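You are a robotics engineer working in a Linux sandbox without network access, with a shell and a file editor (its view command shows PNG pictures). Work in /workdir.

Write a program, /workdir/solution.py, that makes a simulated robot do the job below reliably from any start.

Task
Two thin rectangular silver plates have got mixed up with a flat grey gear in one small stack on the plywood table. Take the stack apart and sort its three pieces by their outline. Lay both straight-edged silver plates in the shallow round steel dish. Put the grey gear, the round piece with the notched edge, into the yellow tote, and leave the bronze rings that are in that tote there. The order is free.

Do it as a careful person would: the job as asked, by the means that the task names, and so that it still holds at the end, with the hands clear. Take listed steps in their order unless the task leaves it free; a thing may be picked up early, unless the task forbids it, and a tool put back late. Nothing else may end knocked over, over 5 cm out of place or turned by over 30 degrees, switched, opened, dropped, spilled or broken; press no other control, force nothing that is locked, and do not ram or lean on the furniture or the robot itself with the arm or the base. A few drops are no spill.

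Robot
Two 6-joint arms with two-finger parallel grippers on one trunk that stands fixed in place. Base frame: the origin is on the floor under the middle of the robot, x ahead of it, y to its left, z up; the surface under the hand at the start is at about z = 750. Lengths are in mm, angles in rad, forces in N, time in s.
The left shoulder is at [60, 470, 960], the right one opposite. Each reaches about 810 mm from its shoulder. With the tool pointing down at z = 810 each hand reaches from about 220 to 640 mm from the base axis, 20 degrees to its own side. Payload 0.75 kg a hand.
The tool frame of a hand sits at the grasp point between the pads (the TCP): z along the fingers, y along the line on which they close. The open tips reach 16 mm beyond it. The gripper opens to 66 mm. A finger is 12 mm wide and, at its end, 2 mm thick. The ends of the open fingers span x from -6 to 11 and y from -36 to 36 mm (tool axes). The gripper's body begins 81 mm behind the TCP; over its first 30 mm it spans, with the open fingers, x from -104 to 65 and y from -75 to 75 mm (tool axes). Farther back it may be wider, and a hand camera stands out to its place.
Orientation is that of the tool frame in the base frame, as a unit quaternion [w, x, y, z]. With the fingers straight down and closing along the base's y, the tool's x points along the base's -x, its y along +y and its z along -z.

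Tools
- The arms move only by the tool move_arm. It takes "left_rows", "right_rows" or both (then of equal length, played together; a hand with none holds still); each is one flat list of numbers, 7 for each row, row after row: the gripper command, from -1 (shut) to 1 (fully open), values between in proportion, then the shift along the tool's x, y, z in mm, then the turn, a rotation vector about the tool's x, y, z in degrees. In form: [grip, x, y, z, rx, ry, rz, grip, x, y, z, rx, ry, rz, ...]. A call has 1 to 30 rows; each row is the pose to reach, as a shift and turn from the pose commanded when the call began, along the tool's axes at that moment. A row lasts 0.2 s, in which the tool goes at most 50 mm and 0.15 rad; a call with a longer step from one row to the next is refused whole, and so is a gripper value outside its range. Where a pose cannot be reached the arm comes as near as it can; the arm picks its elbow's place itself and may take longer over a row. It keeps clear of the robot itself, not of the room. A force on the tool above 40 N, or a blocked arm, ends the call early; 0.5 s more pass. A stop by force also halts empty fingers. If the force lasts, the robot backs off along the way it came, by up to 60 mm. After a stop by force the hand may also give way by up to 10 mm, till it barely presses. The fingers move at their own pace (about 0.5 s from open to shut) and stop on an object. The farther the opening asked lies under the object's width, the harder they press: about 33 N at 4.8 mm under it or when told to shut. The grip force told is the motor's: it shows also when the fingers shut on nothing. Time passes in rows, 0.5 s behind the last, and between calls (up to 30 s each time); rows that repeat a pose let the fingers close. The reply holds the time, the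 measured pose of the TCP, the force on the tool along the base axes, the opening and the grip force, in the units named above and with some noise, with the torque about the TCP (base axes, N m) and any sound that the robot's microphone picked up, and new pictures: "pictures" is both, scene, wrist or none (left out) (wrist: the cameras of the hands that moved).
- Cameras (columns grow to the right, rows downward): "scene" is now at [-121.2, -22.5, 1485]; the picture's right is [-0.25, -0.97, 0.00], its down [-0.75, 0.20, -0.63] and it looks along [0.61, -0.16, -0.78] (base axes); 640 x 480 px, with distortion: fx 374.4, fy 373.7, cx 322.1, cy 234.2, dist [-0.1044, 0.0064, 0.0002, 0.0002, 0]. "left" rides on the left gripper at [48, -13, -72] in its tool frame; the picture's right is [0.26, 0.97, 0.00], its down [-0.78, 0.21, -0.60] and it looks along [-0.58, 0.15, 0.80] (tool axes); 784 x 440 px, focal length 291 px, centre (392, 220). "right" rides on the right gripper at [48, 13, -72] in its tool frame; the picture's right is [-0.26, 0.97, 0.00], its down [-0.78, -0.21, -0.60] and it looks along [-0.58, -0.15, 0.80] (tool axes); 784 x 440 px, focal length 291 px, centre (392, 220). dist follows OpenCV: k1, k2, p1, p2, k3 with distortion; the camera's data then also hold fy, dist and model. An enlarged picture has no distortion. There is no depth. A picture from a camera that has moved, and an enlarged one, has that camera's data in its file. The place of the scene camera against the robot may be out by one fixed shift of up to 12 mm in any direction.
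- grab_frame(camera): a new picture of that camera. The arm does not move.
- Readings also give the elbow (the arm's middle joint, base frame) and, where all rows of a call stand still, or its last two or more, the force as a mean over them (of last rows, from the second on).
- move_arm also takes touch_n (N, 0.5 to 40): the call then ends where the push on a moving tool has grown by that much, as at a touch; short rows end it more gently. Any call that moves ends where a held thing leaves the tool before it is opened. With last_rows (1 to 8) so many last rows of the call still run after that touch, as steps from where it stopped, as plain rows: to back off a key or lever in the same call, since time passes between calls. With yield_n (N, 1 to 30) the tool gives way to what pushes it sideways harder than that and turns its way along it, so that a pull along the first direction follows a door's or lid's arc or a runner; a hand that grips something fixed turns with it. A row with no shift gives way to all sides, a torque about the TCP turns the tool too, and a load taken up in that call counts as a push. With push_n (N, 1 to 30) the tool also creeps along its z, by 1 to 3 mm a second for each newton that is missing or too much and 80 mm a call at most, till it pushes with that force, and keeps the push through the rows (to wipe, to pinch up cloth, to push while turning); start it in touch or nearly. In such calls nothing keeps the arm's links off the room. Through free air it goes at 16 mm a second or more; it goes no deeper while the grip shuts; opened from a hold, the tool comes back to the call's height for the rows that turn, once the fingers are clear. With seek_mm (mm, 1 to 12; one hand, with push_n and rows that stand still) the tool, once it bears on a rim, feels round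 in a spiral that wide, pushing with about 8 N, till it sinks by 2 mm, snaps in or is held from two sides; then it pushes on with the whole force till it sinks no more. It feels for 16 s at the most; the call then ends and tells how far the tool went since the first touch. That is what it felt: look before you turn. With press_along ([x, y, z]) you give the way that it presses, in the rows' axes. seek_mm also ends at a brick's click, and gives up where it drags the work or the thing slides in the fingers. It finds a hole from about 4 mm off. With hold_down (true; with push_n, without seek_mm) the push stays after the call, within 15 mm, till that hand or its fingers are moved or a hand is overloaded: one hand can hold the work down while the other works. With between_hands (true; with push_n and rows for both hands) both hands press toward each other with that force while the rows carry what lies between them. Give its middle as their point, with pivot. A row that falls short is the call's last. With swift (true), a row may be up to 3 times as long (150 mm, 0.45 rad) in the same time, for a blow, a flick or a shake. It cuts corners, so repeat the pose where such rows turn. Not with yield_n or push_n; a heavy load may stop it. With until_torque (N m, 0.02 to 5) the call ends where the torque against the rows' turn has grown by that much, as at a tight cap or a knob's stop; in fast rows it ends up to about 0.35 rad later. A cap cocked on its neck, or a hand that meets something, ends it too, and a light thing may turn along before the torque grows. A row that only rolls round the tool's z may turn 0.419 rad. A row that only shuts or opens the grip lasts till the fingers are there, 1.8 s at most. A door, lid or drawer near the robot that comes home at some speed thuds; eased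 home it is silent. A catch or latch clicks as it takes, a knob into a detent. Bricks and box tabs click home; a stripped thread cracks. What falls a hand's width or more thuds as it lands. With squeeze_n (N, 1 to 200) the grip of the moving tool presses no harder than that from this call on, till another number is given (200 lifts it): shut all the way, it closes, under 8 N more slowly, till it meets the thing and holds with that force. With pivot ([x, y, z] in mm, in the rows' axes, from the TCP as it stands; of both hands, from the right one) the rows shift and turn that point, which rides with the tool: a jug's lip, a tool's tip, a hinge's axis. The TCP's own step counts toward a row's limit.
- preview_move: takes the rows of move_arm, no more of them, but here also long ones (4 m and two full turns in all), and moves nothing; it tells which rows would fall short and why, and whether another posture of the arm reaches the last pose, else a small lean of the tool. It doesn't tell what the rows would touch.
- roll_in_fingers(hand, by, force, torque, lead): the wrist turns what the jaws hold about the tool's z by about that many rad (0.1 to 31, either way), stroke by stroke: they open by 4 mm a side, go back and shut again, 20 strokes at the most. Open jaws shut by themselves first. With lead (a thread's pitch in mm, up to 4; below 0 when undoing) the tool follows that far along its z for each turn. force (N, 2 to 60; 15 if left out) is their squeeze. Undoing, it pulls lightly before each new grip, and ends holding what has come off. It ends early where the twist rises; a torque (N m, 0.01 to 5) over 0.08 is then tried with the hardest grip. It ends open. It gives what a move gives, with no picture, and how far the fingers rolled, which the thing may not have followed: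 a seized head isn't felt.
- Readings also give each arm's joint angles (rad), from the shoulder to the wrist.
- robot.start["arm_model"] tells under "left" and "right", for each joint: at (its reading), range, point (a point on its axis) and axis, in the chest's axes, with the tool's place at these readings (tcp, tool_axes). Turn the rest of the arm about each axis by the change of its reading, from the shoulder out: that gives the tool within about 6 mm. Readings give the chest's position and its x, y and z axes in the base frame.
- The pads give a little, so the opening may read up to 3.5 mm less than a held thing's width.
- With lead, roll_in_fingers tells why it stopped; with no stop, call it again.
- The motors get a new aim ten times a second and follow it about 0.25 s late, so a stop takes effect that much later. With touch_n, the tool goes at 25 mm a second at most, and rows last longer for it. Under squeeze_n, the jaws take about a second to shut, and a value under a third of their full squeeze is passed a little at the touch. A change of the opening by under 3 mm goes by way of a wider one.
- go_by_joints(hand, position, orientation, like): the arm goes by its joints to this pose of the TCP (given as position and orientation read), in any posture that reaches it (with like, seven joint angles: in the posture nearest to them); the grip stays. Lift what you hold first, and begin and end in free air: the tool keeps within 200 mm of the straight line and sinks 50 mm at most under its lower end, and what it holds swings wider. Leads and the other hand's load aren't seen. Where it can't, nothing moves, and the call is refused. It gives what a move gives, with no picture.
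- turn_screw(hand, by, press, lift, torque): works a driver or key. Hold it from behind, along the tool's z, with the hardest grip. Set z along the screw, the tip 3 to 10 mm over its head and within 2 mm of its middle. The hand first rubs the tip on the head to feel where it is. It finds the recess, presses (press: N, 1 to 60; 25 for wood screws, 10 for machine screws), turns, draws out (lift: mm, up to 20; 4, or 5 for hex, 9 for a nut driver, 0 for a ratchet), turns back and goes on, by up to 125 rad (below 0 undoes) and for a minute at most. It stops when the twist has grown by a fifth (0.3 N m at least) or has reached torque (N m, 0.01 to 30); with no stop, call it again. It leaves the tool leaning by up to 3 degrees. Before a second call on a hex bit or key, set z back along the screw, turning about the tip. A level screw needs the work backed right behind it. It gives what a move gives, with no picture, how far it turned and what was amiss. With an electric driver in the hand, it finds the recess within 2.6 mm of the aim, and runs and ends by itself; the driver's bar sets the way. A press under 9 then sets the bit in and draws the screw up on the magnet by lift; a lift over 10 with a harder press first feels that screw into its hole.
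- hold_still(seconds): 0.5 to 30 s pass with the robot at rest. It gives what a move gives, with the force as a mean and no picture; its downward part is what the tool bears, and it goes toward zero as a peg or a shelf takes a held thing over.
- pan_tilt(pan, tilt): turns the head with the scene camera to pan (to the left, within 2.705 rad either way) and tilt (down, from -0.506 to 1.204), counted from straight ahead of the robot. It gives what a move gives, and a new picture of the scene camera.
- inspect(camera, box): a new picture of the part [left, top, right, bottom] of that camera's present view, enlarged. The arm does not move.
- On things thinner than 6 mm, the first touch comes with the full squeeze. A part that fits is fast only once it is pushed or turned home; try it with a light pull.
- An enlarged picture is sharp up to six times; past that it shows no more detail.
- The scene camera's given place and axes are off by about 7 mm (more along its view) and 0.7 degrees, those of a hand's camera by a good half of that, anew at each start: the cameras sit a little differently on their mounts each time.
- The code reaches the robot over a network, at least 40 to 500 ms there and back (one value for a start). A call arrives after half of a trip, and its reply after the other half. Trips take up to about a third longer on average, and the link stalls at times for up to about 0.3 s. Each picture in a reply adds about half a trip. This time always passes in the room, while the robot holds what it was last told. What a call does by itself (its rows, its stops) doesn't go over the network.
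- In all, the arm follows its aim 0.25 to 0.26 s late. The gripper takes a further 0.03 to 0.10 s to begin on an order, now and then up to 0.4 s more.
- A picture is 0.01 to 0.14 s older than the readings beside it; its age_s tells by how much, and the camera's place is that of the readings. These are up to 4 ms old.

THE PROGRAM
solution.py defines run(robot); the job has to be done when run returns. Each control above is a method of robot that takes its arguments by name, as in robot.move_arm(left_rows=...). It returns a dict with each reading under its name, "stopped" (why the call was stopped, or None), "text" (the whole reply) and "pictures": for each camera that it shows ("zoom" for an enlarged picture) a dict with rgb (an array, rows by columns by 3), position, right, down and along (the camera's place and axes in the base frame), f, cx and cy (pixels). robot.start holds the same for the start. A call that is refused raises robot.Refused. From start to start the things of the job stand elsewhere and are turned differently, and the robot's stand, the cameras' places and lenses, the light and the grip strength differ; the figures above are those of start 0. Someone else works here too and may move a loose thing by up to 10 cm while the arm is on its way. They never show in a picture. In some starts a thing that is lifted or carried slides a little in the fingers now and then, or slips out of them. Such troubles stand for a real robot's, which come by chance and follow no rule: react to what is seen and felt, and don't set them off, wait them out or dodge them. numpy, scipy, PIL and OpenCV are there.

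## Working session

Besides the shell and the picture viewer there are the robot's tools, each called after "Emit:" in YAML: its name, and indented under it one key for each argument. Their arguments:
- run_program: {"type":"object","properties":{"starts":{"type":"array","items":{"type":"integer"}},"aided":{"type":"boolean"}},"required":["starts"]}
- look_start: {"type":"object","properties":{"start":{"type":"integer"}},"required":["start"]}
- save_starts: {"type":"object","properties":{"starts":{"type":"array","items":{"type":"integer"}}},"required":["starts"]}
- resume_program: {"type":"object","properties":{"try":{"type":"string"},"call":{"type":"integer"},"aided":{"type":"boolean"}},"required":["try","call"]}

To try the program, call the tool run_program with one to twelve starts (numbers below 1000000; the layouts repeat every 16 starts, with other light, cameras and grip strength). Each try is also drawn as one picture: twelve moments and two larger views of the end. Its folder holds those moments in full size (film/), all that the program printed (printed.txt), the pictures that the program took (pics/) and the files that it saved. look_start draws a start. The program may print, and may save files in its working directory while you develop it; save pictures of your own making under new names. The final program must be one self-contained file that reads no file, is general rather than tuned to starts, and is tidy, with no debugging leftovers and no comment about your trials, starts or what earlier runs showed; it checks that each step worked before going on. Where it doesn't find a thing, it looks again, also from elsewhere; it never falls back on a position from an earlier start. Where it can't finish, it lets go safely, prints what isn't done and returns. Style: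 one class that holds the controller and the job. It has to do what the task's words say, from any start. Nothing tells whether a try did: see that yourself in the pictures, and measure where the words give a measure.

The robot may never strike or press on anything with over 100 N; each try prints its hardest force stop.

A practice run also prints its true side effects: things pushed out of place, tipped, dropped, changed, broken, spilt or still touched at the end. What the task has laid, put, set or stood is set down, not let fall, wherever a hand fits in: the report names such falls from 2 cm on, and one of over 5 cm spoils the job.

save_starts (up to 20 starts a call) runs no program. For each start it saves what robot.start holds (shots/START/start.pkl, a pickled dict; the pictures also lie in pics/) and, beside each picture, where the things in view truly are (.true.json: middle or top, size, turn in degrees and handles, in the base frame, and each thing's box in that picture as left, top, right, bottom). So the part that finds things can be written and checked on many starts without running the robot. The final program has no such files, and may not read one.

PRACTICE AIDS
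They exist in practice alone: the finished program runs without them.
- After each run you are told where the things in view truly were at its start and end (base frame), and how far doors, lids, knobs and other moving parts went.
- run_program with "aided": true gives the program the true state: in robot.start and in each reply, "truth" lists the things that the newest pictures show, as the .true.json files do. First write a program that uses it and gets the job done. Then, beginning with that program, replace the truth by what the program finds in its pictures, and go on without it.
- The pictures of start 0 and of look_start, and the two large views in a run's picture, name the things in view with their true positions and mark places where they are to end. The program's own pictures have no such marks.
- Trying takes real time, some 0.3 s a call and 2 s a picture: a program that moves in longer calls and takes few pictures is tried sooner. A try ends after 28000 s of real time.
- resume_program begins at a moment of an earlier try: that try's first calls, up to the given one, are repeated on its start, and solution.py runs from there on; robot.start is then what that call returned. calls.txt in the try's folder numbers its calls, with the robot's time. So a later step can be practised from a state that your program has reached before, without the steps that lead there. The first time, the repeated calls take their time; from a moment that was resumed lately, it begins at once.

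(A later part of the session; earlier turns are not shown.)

View /workdir/m0.png

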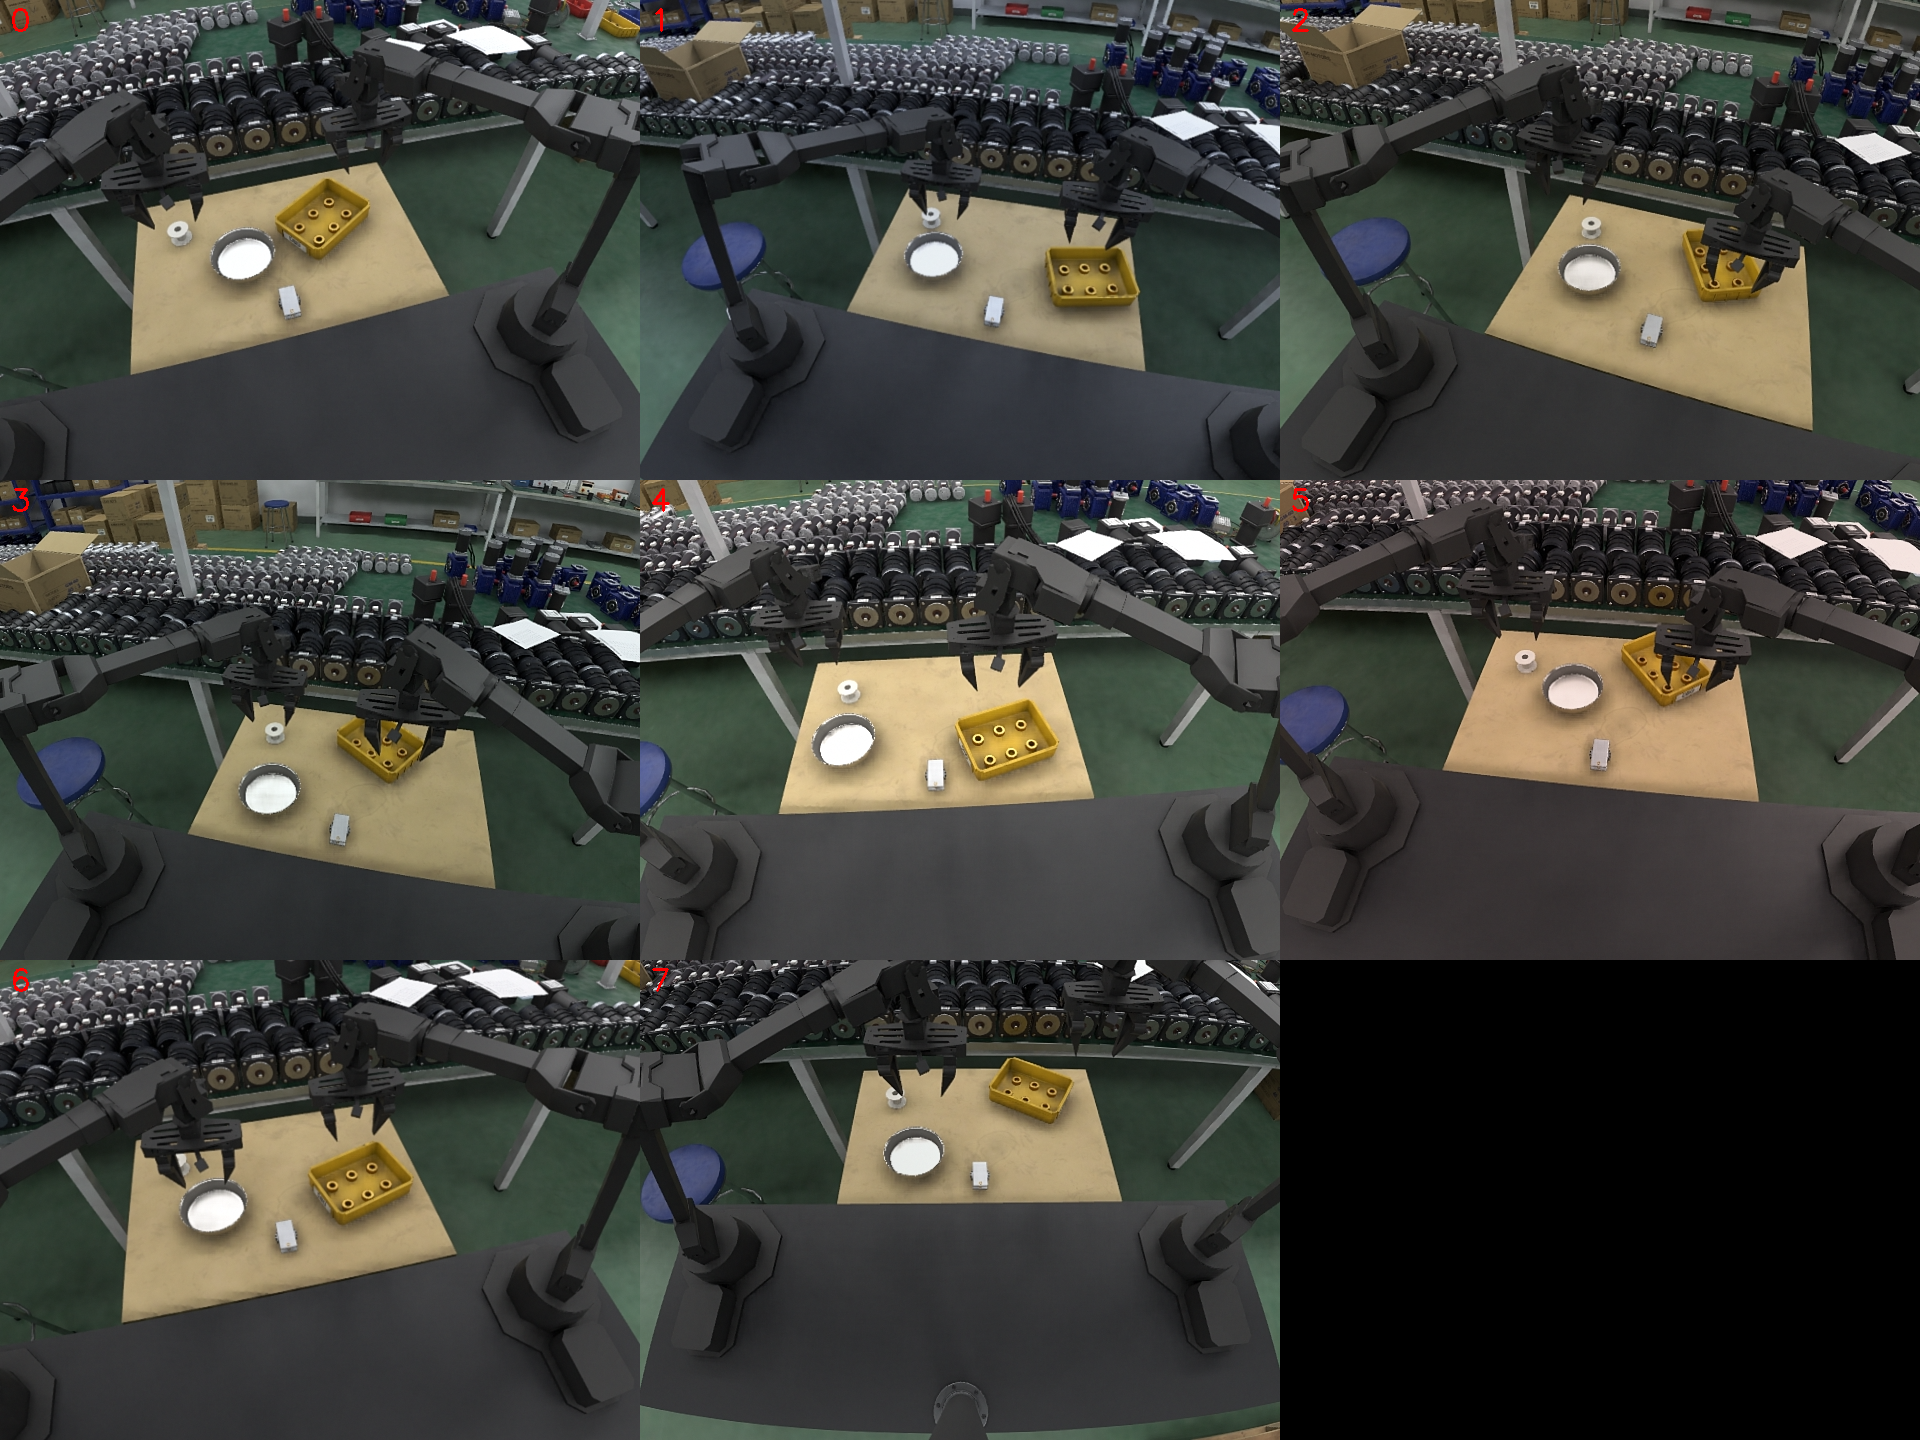

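View /workdir/m1.png

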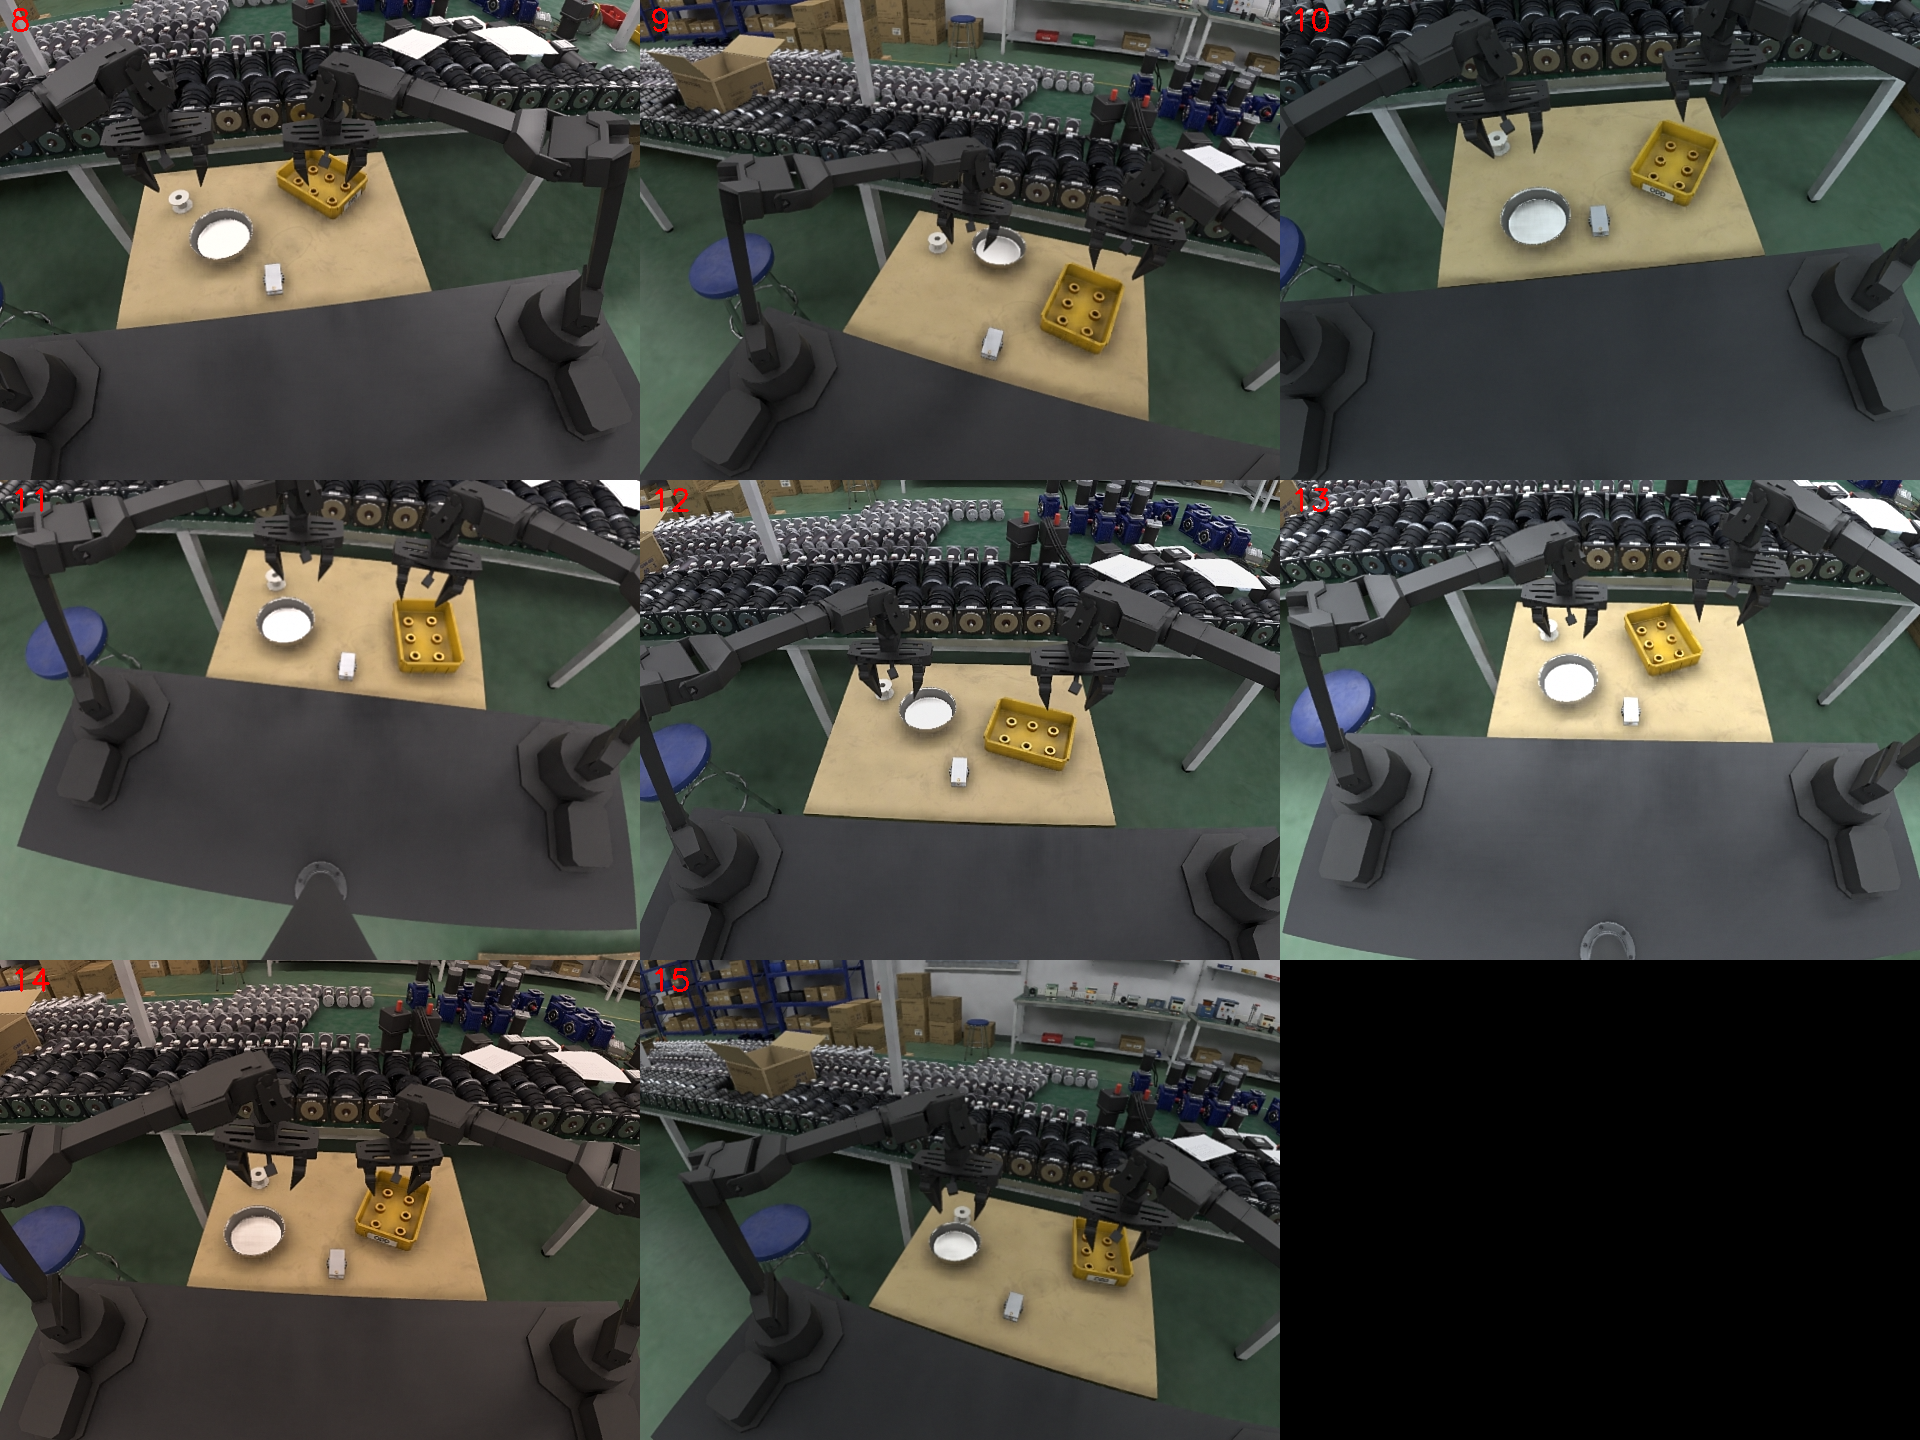

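```bash
cd /workdir; mkdir -p dev; cat > dev/base.py <<'EOF'
import numpy as np, cv2, pickle, os, time
from scipy.spatial.transform import Rotation as Rot
DOWN=np.diag([-1.,1,-1])
def quat(q): return Rot.from_quat([q[1],q[2],q[3],q[0]]).as_matrix()
def rz(d): return Rot.from_euler('z',d,degrees=True).as_matrix()
class X:
    def __init__(s,robot):
        s.r=robot; s.last=robot.start; s.log=[]
        s.cmd={h:[np.array(s.last[h+'_position'],float),DOWN.copy()] for h in('left','right')}
        s.grip={'left':1.,'right':1.}
    def pose(s,h): return np.array(s.last[h+'_position'],float),quat(s.last[h+'_orientation'])
    def rec(s,tag,r):
        if 'left_position' in r or 'right_position' in r: s.last={**s.last,**r}
        s.log.append((tag,r)); return r
    def move(s,h,p=None,R=None,grip=None,step=30,hold=1,pictures='none',tag='',**kw):
        p0,R0=s.cmd[h]; p=p0 if p is None else np.array(p,float); R=R0 if R is None else R
        if grip is not None: s.grip[h]=grip
        d=R0.T@(p-p0); rv=Rot.from_matrix(R0.T@R).as_rotvec()
        n=int(max(1,np.ceil(np.linalg.norm(d)/step),np.ceil(np.linalg.norm(rv)/0.13)))
        rows=[]
        for i in list(range(1,n+1))+[n]*hold: rows+=[s.grip[h],*(d*i/n),*np.degrees(rv*i/n)]
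        r=s.r.move_arm(**{h+'_rows':[float(x) for x in rows]},pictures=pictures,**kw)
        s.cmd[h]=[p,R]; s.rec(tag,r)
        q,Q=s.pose(h)
        print(tag,'t',r['time'],'cmd',p.round(1),'err',(q-p).round(1),'rot',np.degrees(Rot.from_matrix(Q@R.T).as_rotvec()).round(2),'F',r[h+'_contact_force'],'open',r[h+'_opening'],r[h+'_grasp_force'],r['stopped'])
        return r
    def save(s): pickle.dump(s.log,open('log.pkl','wb'))
EOF
cat dev/base.py > solution.py; cat >> solution.py <<'EOF'
def run(robot):
    x=X(robot); print(os.getcwd())
    T=robot.start['truth']; T=T['things'] if isinstance(T,dict) else T
    c=np.array([t for t in T if t['name']=='spur gear'][0]['centre'])
    r=x.move('right',[250,-420,1050],tag='park'); print(r['text'])
    r=x.move('left',[250,420,1050],tag='park')
    r=x.rec('pt',robot.pan_tilt(pan=0.0,tilt=0.95)); print(r['text'])
    r=x.rec('z',robot.inspect(camera='scene',box=[180,150,460,360])); print(r['text']); print({k:v for k,v in r['pictures']['zoom'].items() if k!='rgb'},r['pictures']['zoom']['rgb'].shape)
    for z in (950,880,830,810):
        r=x.move('left',[c[0],c[1],z],pictures='wrist',tag='look%d'%z)
        r=x.rec('zoom%d'%z,robot.inspect(camera='left',box=[240,0,540,225]))
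    print(r['text']); print({k:v for k,v in r['pictures']['zoom'].items() if k!='rgb'},r['pictures']['zoom']['rgb'].shape)
    x.rec('z',robot.inspect(camera='scene',box=[260,200,440,335]))
    for g in (0.5,0.1,-1,1):
        x.move('left',[c[0],c[1],830],grip=g,hold=4,pictures='wrist',tag='grip%s'%g)
    for d in (1,2,3,4,5,4,3,2,1,0,-1,-2):
        x.move('left',[c[0],c[1],830+d],tag='dz')
    for d in (1,2,3,4,5,4,3,2,1,0,-1,-2):
        x.move('left',[c[0]+d,c[1],830],tag='dx')
    x.move('left',[c[0],c[1],950])
    x.move('left',[250,420,1050],tag='park')
    for z in (950,830):
        r=x.move('right',[c[0],c[1],z],pictures='wrist',tag='rlook%d'%z)
        r=x.rec('rzoom%d'%z,robot.inspect(camera='right',box=[240,0,540,225]))
    x.move('right',[c[0],c[1],950])
    x.save()
EOF
```

```text
(no output)
```

Emit:
run_program:
  starts: [0]
  aided: true

```text
start 0: the program ran to its end; ended at 64 s after 48 calls; force stops 0; side effects: none; picture: runs/002_start0/film.png
truly, at the start (base frame, mm): lot plate middle [290.0, -50.0, 769.0], turned 0.0 degrees; steel parts dish middle [430.0, 30.0, 771.0], turned 0.0 degrees; spur gear middle [290.0, -50.0, 761.0], turned 0.0 degrees; odd parts tote middle [498.0, -182.0, 775.0], turned -147.0 degrees; lot plate middle [290.0, -50.0, 752.0], turned 0.0 degrees; bronze bush middle [468.0, -201.0, 760.0], turned -152.0 degrees; bronze bush middle [438.0, -156.0, 760.0], turned -160.0 degrees; bronze bush middle [503.0, -245.0, 760.0], turned -162.0 degrees; bronze bush middle [490.0, -117.0, 760.0], turned -127.0 degrees; bronze bush middle [527.0, -163.0, 760.0], turned -170.0 degrees; bronze bush middle [555.0, -213.0, 760.0], turned -123.0 degrees; coil bobbin middle [550.0, 180.0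, 768.0], turned 0.0 degrees
truly, at the end (base frame, mm): lot plate middle [290.0, -50.0, 769.0], turned 0.0 degrees; steel parts dish middle [430.0, 30.0, 771.0], turned 0.0 degrees; spur gear middle [290.0, -50.0, 761.0], turned 0.0 degrees; odd parts tote middle [498.0, -182.0, 775.0], turned -147.0 degrees; lot plate middle [290.0, -50.0, 752.0], turned 0.0 degrees; bronze bush middle [438.0, -156.0, 760.0], turned -160.0 degrees; bronze bush middle [490.0, -117.0, 760.0], turned -127.0 degrees; bronze bush middle [468.0, -201.0, 760.0], turned -152.0 degrees; bronze bush middle [527.0, -163.0, 760.0], turned -170.0 degrees; bronze bush middle [503.0, -245.0, 760.0], turned -162.0 degrees; bronze bush middle [555.0, -213.0, 760.0], turned -123.0 degrees; coil bobbin middle [550.0, 180.0, 768.0], turned 0.0 degrees
6 -0.34] F [7.4, -16.3, -1.2] open 66.1 0.1 None
dz t 34.2 cmd [290. -50. 831.] err [ -1.2   4.7 -11. ] rot [ 1.6   0.46 -0.34] F [7.4, -16.8, -0.4] open 66.1 0.0 None
dz t 35.3 cmd [290. -50. 830.] err [-1.2  4.4 -9.8] rot [ 1.49  0.34 -0.34] F [5.7, -9.8, -2.1] open 66.1 0.1 None
dz t 36.3 cmd [290. -50. 829.] err [-1.2  4.3 -8.8] rot [ 1.49  0.34 -0.34] F [4.7, -8.6, -0.1] open 66.1 0.1 None
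dz t 37.4 cmd [290. -50. 828.] err [-1.2  4.2 -8.9] rot [ 1.38  0.34 -0.34] F [7.2, -15.8, -0.6] open 66.1 0.0 None
dx t 38.4 cmd [291. -50. 830.] err [ -2.2   4.3 -10.8] rot [ 1.38  0.46 -0.34] F [-2.0, 2.7, -3.3] open 66.1 0.0 None
dx t 39.5 cmd [292. -50. 830.] err [ -3.1   4.3 -10.5] rot [ 1.38  0.46 -0.34] F [-1.7, 2.9, -3.7] open 66.1 0.0 None
dx t 40.5 cmd [293. -50. 830.] err [ -3.3   4.6 -10.4] rot [ 1.38  0.34 -0.23] F [-5.0, 9.5, -3.1] open 66.1 0.0 None
dx t 41.6 cmd [294. -50. 830.] err [-2.5  3.3 -6. ] rot [ 1.15  0.23 -0.23] F [-7.8, 16.8, -2.4] open 66.1 0.1 None
dx t 42.6 cmd [295. -50. 830.] err [-3.4  3.1 -5.7] rot [ 1.15  0.23 -0.23] F [-7.4, 15.6, -2.9] open 66.1 0.0 None
dx t 43.7 cmd [294. -50. 830.] err [-2.2  3.  -5.6] rot [ 1.15  0.23 -0.23] F [4.5, -10.1, -0.1] open 66.1 0.0 None
dx t 44.8 cmd [293. -50. 830.] err [-1.3  3.1 -5.6] rot [ 1.15  0.23 -0.23] F [-1.3, 3.5, -0.3] open 66.1 0.0 None
dx t 45.8 cmd [292. -50. 830.] err [-0.3  3.  -5.5] rot [ 1.15  0.23 -0.23] F [-3.6, 6.9, -1.7] open 66.1 0.0 None
dx t 46.9 cmd [291. -50. 830.] err [-0.3  4.1 -7.9] rot [ 1.26  0.34 -0.34] F [8.5, -19.5, 0.5] open 66.1 0.0 None
dx t 47.9 cmd [290. -50. 830.] err [-0.7  3.6 -8. ] rot [ 1.26  0.34 -0.34] F [5.6, -11.5, 0.5] open 66.1 0.0 None
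dx t 49.0 cmd [289. -50. 830.] err [ 0.1  3.9 -8.6] rot [ 1.26  0.34 -0.34] F [8.9, -19.8, -0.4] open 66.1 0.1 None
dx t 50.0 cmd [288. -50. 830.] err [ -0.3   4.4 -10.3] rot [ 1.49  0.34 -0.34] F [9.3, -20.5, 0.4] open 66.1 0.1 None
 t 51.9 cmd [290. -50. 950.] err [0.  0.7 2.4] rot [ 0.46 -0.11 -0.11] F [-12.2, 27.1, -6.3] open 66.1 0.1 None
park t 56.1 cmd [ 250.  420. 1050.] err [ 1.9 -1.6  1.6] rot [ 0.    0.34 -0.11] F [11.7, -4.4, 4.0] open 66.1 0.1 None
rlook950 t 59.6 cmd [290. -50. 950.] err [ 0.2 -3.5  2.5] rot [-0.46  0.11  0.  ] F [-9.1, -17.5, -4.3] open 65.9 0.1 None
rlook830 t 61.6 cmd [290. -50. 830.] err [ 1.3 -0.6  6.3] rot [-0.11 -0.23  0.  ] F [2.4, 3.5, 5.8] open 65.9 0.1 None
 t 63.5 cmd [290. -50. 950.] err [ -0.9  -4.1 -18. ] rot [-2.41  1.15 -0.11] F [0.2, -1.8, -8.6] open 65.9 0.0 None
```

```bash
cd /workdir; ls runs/002_start0 runs/002_start0/pics; cut -c1-400 runs/002_start0/printed.txt | head -90; head -20 runs/002_start0/calls.txt | cut -c1-200
```

```text
runs/002_start0:
calls.txt
film
film.png
log.pkl
pics
printed.txt
solution.py

runs/002_start0/pics:
000_left.json
000_left.png
000_right.json
000_right.png
000_scene.json
000_scene.png
004_scene.json
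004_scene.png
005_zoom.json
005_zoom.png
006_left.json
006_left.png
007_zoom.json
007_zoom.png
008_left.json
008_left.png
010_zoom.json
010_zoom.png
011_left.json
011_left.png
012_zoom.json
012_zoom.png
013_left.json
013_left.png
014_zoom.json
014_zoom.png
015_zoom.json
015_zoom.png
016_left.json
016_left.png
018_left.json
018_left.png
019_left.json
019_left.png
020_left.json
020_left.png
053_right.json
053_right.png
055_zoom.json
055_zoom.png
056_right.json
056_right.png
057_zoom.json
057_zoom.png
/workdir/runs/002_start0
park t 2.4 cmd [ 250. -420. 1050.] err [2.4 1.8 2. ] rot [0.11 0.34 0.  ] F [9.6, 3.2, 4.7] open 65.9 0.2 None
time: 2.4
left_position: [335.6, 113.0, 1043.8]
left_orientation: [-0.004, 0.0, 1.0, 0.004]
left_contact_force: [2.1, -3.5, 2.7]
left_wrist_torque: [0.29, 0.15, 0.03]
left_opening: 66.1
left_grasp_force: 0.0
left_joint angles: [0.913, 0.332, 0.0, 1.176, 0.002, 1.648, 0.911]
left_elbow: [156.7, 347.4, 1223.9]
right_position: [252.4, -418.2, 1052.0]
right_orientation: [-0.003, 0.0, 1.0, 0.001]
right_contact_force: [9.6, 3.2, 4.7]
right_wrist_torque: [0.21, -0.3, -0.03]
right_opening: 65.9
right_grasp_force: 0.2
right_joint angles: [0.26, -0.527, 0.0, 2.091, 0.003, 1.585, 0.26]
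right_elbow: [-35.1, -495.2, 1249.3]
right joints allow a turn about the tool's z of: [2.793, -3.316]
chest position: [0.1, 0.1, 960.1]
chest axes: [[1.0, 0.0, 0.0], [0.0, 1.0, 0.0], [0.0, 0.0, 1.0]]
head pan, tilt: [-0.258, 0.892]
park t 5.5 cmd [ 250.  420. 1050.] err [ 0.7 -1.9  2.5] rot [-0.34  0.57 -0.11] F [11.7, -4.4, 4.5] open 66.1 0.1 None
time: 6.8
left_position: [250.4, 418.2, 1052.3]
left_orientation: [-0.005, 0.001, 1.0, -0.003]
left_contact_force: [11.2, -3.9, 3.8]
left_wrist_torque: [-0.08, -0.33, 0.05]
left_opening: 66.1
left_grasp_force: 0.1
left_joint angles: [0.258, -0.532, 0.0, 2.093, 0.007, 1.592, 0.257]
left_elbow: [-35.9, 494.7, 1246.6]
right_position: [251.7, -418.4, 1051.4]
right_orientation: [-0.003, 0.001, 1.0, 0.001]
right_contact_force: [8.1, 3.1, 2.7]
right_wrist_torque: [0.16, -0.24, -0.03]
right_opening: 65.9
right_grasp_force: 0.0
right_joint angles: [0.26, -0.529, 0.0, 2.093, 0.003, 1.585, 0.26]
right_elbow: [-35.8, -494.6, 1249.8]
chest position: [0.1, 0.1, 960.1]
chest axes: [[1.0, 0.0, 0.0], [0.0, 1.0, 0.0], [0.0, 0.0, 1.0]]
head pan, tilt: [0.002, 0.949]
2.22 times; it has an f, cx and cy of its own
{'position': array([-1.2250e+02,  2.0000e-01,  1.4801e+03]), 'right': array([ 0.0013, -1.    ,  0.    ]), 'down': array([-0.8127, -0.0011, -0.5827]), 'along': array([ 5.827e-01,  8.000e-04, -8.127e-01]), 'f': 832.4, 'cx': 325.0, 'cy': 191.7, 'age_s': 0.05} (480, 640, 3)
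look950 t 11.4 cmd [290. -50. 950.] err [0.6 3.  4.8] rot [ 0.46  0.11 -0.11] F [-13.0, 28.0, -7.6] open 66.1 0.1 None
look880 t 13.1 cmd [290. -50. 880.] err [ -0.7   4.2 -18.2] rot [ 2.29  1.03 -0.23] F [13.3, -28.8, -0.6] open 66.1 0.1 None
look830 t 14.7 cmd [290. -50. 830.] err [ 1.1 -0.6  5.8] rot [ 0.   -0.11 -0.23] F [2.2, -4.0, 5.7] open 66.1 0.0 None
look810 t 16.1 cmd [290. -50. 810.] err [ 1.3 -0.7  5.6] rot [-0.11 -0.11 -0.23] F [1.7, -4.0, 5.4] open 66.1 0.0 None
1.96 times; it has an f, cx and cy of its own
{'position': array([242.5, -62.5, 888. ]), 'right': array([-0.2532,  0.9674, -0.0032]), 'down': array([0.775 , 0.2048, 0.5979]), 'along': array([ 0.579 ,  0.149 , -0.8016]), 'f': 568.7, 'cx': 395.9, 'cy': 430.2, 'age_s': 0.025} (440, 784, 3)
grip0.5 t 18.3 cmd [290. -50. 830.] err [ -0.9   5.3 -15. ] rot [ 1.6   0.46 -0.23] F [-1.4, 2.1, -4.4] open 50.0 0.0 None
grip0.1 t 20.2 cmd [290. -50. 830.] err [ -0.9   5.1 -12.2] rot [ 1.72  0.46 -0.23] F [-3.6, 9.0, -3.1] open 35.9 0.0 None
grip-1 t 22.6 cmd [290. -50. 830.] err [ -0.6   4.  -10.3] rot [ 1.49  0.46 -0.23] F [-5.0, 11.1, -3.7] open 0.2 26.0 None
grip1 t 24.7 cmd [290. -50. 830.] err [ -0.5   3.6 -10.1] rot [ 1.38  0.34 -0.23] F [4.5, -10.8, 0.1] open 66.1 0.2 None
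dz t 25.8 cmd [290. -50. 831.] err [ -0.7   3.9 -11.6] rot [ 1.49  0.34 -0.34] F [9.3, -21.2, -0.2] open 66.1 0.1 None
dz t 26.9 cmd [290. -50. 832.] err [ -0.8   4.1 -12.7] rot [ 1.49  0.34 -0.34] F [10.2, -20.6, -2.2] open 66.1 0.2 None
dz t 27.9 cmd [290. -50. 833.] err [ -1.2   5.  -13.6] rot [ 1.83  0.46 -0.34] F [-3.3, 6.8, -3.4] open 66.1 0.1 None
dz t 29.0 cmd [290. -50. 834.] err [ -1.1   4.9 -14.3] rot [ 1.72  0.46 -0.34] F [5.1, -10.9, -3.2] open 66.1 0.1 None
dz t 30.0 cmd [290. -50. 835.] err [ -1.1   4.9 -15.1] rot [ 1.72  0.46 -0.34] F [4.2, -7.5, -4.7] open 66.1 0.1 None
dz t 31.1 cmd [290. -50. 834.] err [ -1.2   5.  -14.1] rot [ 1.72  0.46 -0.34] F [9.3, -20.0, -1.4] open 66.1 0.0 None
dz t 32.1 cmd [290. -50. 833.] err [ -1.3   5.  -13. ] rot [ 1.72  0.46 -0.34] F [10.6, -21.5, -1.1] open 66.1 0.1 None
dz t 33.2 cmd [290. -50. 832.] err [ -1.4   5.  -12. ] rot [ 1.72  0.46 -0.34] F [7.4, -16.3, -1.2] open 66.1 0.1 None
dz t 34.2 cmd [290. -50. 831.] err [ -1.2   4.7 -11. ] rot [ 1.6   0.46 -0.34] F [7.4, -16.8, -0.4] open 66.1 0.0 None
dz t 35.3 cmd [290. -50. 830.] err [-1.2  4.4 -9.8] rot [ 1.49  0.34 -0.34] F [5.7, -9.8, -2.1] open 66.1 0.1 None
dz t 36.3 cmd [290. -50. 829.] err [-1.2  4.3 -8.8] rot [ 1.49  0.34 -0.34] F [4.7, -8.6, -0.1] open 66.1 0.1 None
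dz t 37.4 cmd [290. -50. 828.] err [-1.2  4.2 -8.9] rot [ 1.38  0.34 -0.34] F [7.2, -15.8, -0.6] open 66.1 0.0 None
dx t 38.4 cmd [291. -50. 830.] err [ -2.2   4.3 -10.8] rot [ 1.38  0.46 -0.34] F [-2.0, 2.7, -3.3] open 66.1 0.0 None
dx t 39.5 cmd [292. -50. 830.] err [ -3.1   4.3 -10.5] rot [ 1.38  0.46 -0.34] F [-1.7, 2.9, -3.7] open 66.1 0.0 None
dx t 40.5 cmd [293. -50. 830.] err [ -3.3   4.6 -10.4] rot [ 1.38  0.34 -0.23] F [-5.0, 9.5, -3.1] open 66.1 0.0 None
dx t 41.6 cmd [294. -50. 830.] err [-2.5  3.3 -6. ] rot [ 1.15  0.23 -0.23] F [-7.8, 16.8, -2.4] open 66.1 0.1 None
dx t 42.6 cmd [295. -50. 830.] err [-3.4  3.1 -5.7] rot [ 1.15  0.23 -0.23] F [-7.4, 15.6, -2.9] open 66.1 0.0 None
dx t 43.7 cmd [294. -50. 830.] err [-2.2  3.  -5.6] rot [ 1.15  0.23 -0.23] F [4.5, -10.1, -0.1] open 66.1 0.0 None
dx t 44.8 cmd [293. -50. 830.] err [-1.3  3.1 -5.6] rot [ 1.15  0.23 -0.23] F [-1.3, 3.5, -0.3] open 66.1 0.0 None
dx t 45.8 cmd [292. -50. 830.] err [-0.3  3.  -5.5] rot [ 1.15  0.23 -0.23] F [-3.6, 6.9, -1.7] open 66.1 0.0 None
dx t 46.9 cmd [291. -50. 830.] err [-0.3  4.1 -7.9] rot [ 1.26  0.34 -0.34] F [8.5, -19.5, 0.5] open 66.1 0.0 None
dx t 47.9 cmd [290. -50. 830.] err [-0.7  3.6 -8. ] rot [ 1.26  0.34 -0.34] F [5.6, -11.5, 0.5] open 66.1 0.0 None
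dx t 49.0 cmd [289. -50. 830.] err [ 0.1  3.9 -8.6] rot [ 1.26  0.34 -0.34] F [8.9, -19.8, -0.4] open 66.1 0.1 None
dx t 50.0 cmd [288. -50. 830.] err [ -0.3   4.4 -10.3] rot [ 1.49  0.34 -0.34] F [9.3, -20.5, 0.4] open 66.1 0.1 None
 t 51.9 cmd [290. -50. 950.] err [0.  0.7 2.4] rot [ 0.46 -0.11 -0.11] F [-12.2, 27.1, -6.3] open 66.1 0.1 None
park t 56.1 cmd [ 250.  420. 1050.] err [ 1.9 -1.6  1.6] rot [ 0.    0.34 -0.11] F [11.7, -4.4, 4.0] open 66.1 0.1 None
rlook950 t 59.6 cmd [290. -50. 950.] err [ 0.2 -3.5  2.5] rot [-0.46  0.11  0.  ] F [-9.1, -17.5, -4.3] open 65.9 0.1 None
rlook830 t 61.6 cmd [290. -50. 830.] err [ 1.3 -0.6  6.3] rot [-0.11 -0.23  0.  ] F [2.4, 3.5, 5.8] open 65.9 0.1 None
 t 63.5 cmd [290. -50. 950.] err [ -0.9  -4.1 -18. ] rot [-2.41  1.15 -0.11] F [0.2, -1.8, -8.6] open 65.9 0.0 None
1 2.4 s move_arm
2 5.5 s move_arm
3 6.8 s pan_tilt
4 7.0 s inspect
5 11.4 s move_arm
6 11.6 s inspect
7 13.1 s move_arm
8 13.4 s inspect
9 14.7 s move_arm
10 14.9 s inspect
11 16.1 s move_arm
12 16.3 s inspect
13 16.5 s inspect
14 18.3 s move_arm
15 20.2 s move_arm
16 22.6 s move_arm
17 24.7 s move_arm
18 25.8 s move_arm
19 26.9 s move_arm
20 27.9 s move_arm
```

```bash
cd /workdir; cat > dev/mont.py <<'EOF'
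import sys,cv2,numpy as np
# mont.py out cols scale files...
out,cols,sc=sys.argv[1],int(sys.argv[2]),float(sys.argv[3])
ims=[]
for f in sys.argv[4:]:
    i=cv2.imread(f); i=cv2.resize(i,None,fx=sc,fy=sc,interpolation=cv2.INTER_AREA); cv2.putText(i,f.split('/')[-1][:-4],(4,14),0,0.5,(0,0,255),1); ims.append(i)
H=max(i.shape[0] for i in ims);W=max(i.shape[1] for i in ims)
M=np.zeros((H*((len(ims)+cols-1)//cols),W*cols,3),np.uint8)
for n,i in enumerate(ims): M[n//cols*H:n//cols*H+i.shape[0],n%cols*W:n%cols*W+i.shape[1]]=i
cv2.imwrite(out,M)
EOF
cd runs/002_start0/pics; python3 /workdir/dev/mont.py /workdir/m0.png 2 1 006_left.png 008_left.png 011_left.png 012_zoom.png 013_left.png 014_zoom.png;  python3 /workdir/dev/mont.py /workdir/m1.png 2 1 005_zoom.png 015_zoom.png 018_left.png 019_left.png 056_right.png 057_zoom.png
```

```text
(no output)
```

View /workdir/m0.png

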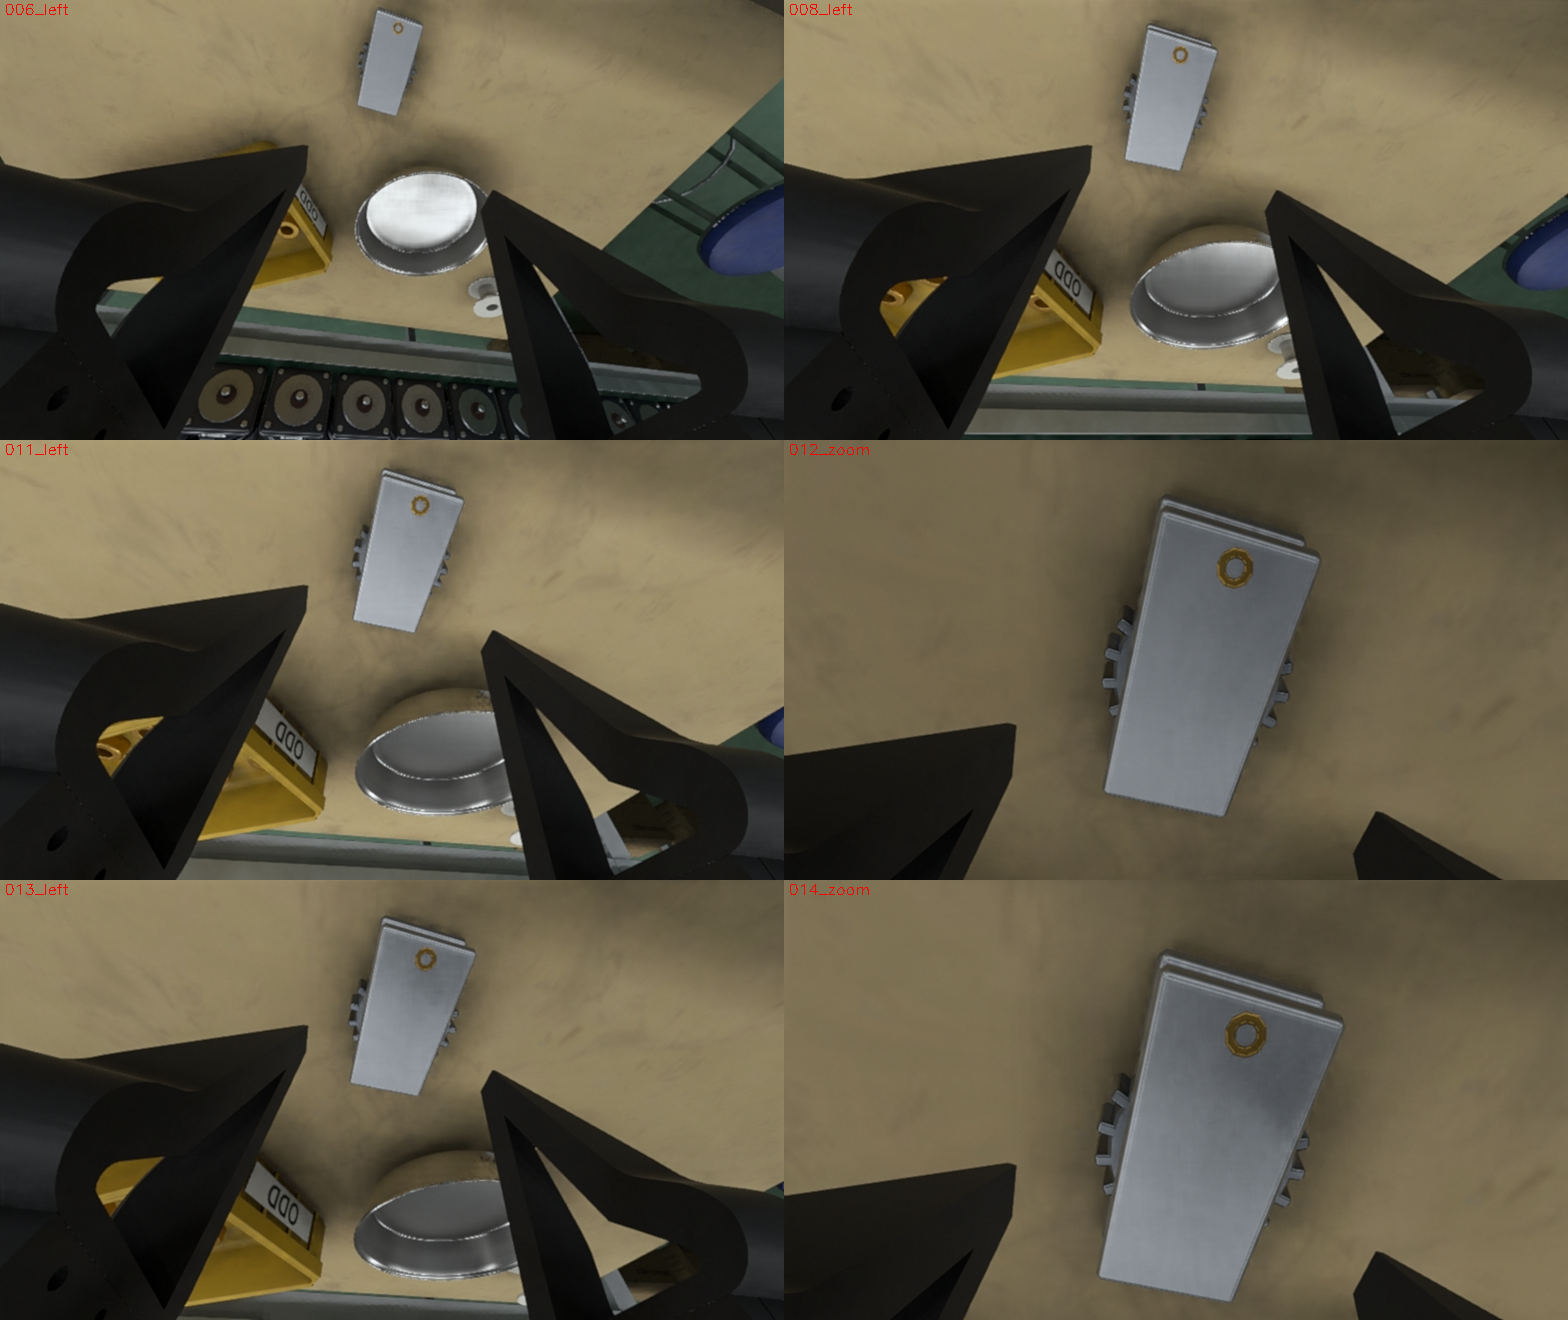

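View /workdir/m1.png

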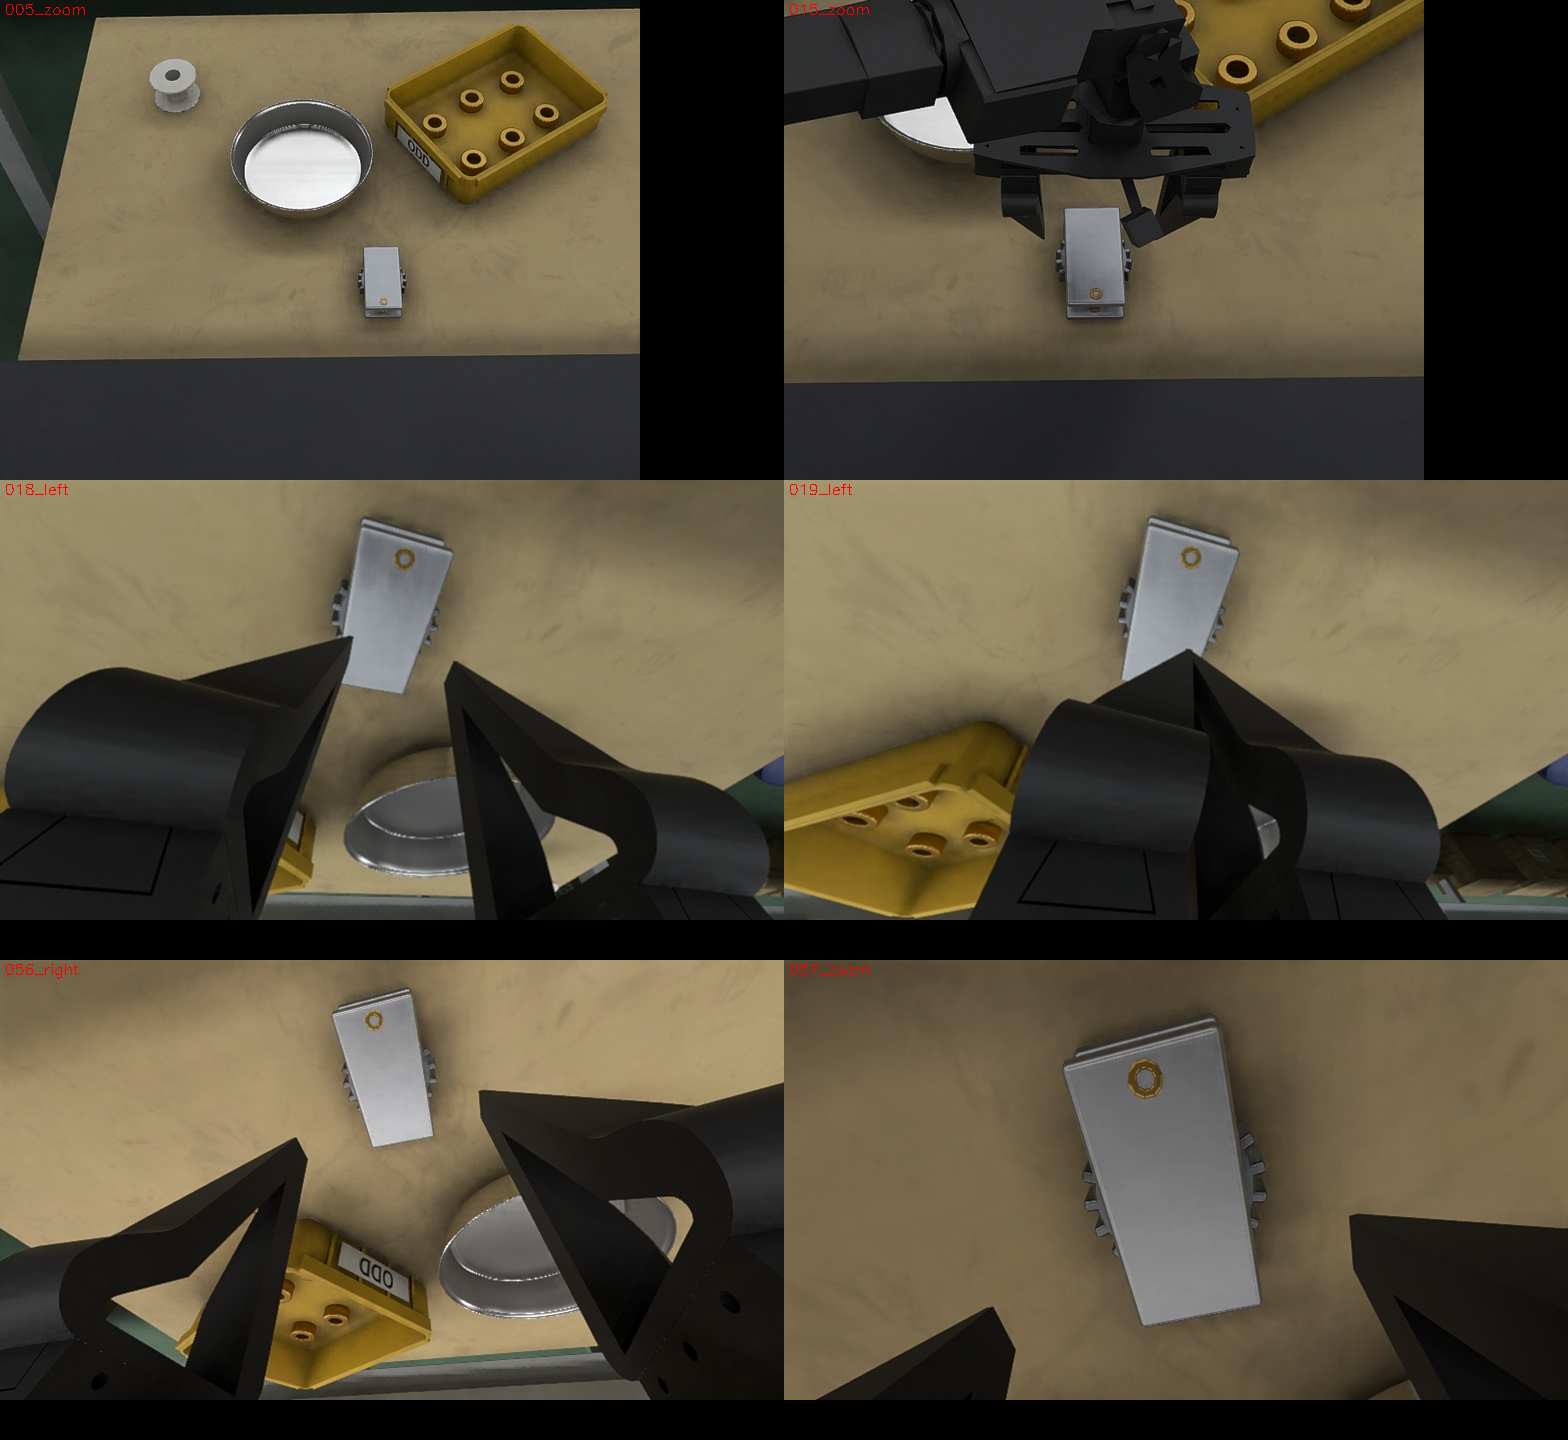

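```bash
cd /workdir; cat dev/base.py > solution.py; cat >> solution.py <<'EOF'
def run(robot):
    x=X(robot)
    T=robot.start['truth']; T=T['things'] if isinstance(T,dict) else T
    c=np.array([t for t in T if t['name']=='spur gear'][0]['centre'])
    r=x.move('right',[250,-420,1050],tag='park')
    h='left'
    x.move(h,[c[0],c[1],900],tag='over')
    for i in range(3):
        r=x.rec('hold',robot.hold_still(seconds=1.0)); print('hold',r[h+'_position'],r[h+'_contact_force'],r[h+'_joint angles'])
    for z in range(895,850,-5): x.move(h,[c[0],c[1],z],step=2.5,tag='down5')
    for z in range(853,836,-2): x.move(h,[c[0],c[1],z],step=2,hold=0,tag='down2')
    for z in range(836,826,-1): x.move(h,[c[0],c[1],z],step=2,hold=0,tag='down1')
    for i in range(3):
        r=x.rec('hold',robot.hold_still(seconds=1.0)); print('hold',r[h+'_position'],r[h+'_contact_force'],r[h+'_joint angles'])
    for d in (2,4,6,8,10,12,10,8,6,4,2,0): x.move(h,[c[0],c[1]+d,827],hold=0,tag='dy')
    for d in (2,4,6,8,10,12,10,8,6,4,2,0): x.move(h,[c[0]+d,c[1],827],hold=0,tag='dx')
    x.move(h,[c[0],c[1],805],step=3,pictures='wrist',tag='near')
    for b in ([340,20,490,104],[340,80,490,164],[340,140,490,224],[240,120,370,193],[440,170,570,243]):
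        x.rec('zoom',robot.inspect(camera=h,box=b))
    x.move(h,[c[0],c[1],900],step=10,tag='up')
    for z in range(905,950,5): x.move(h,[c[0],c[1],z],step=2.5,tag='up5')
    x.save()
EOF
```

```text
(no output)
```

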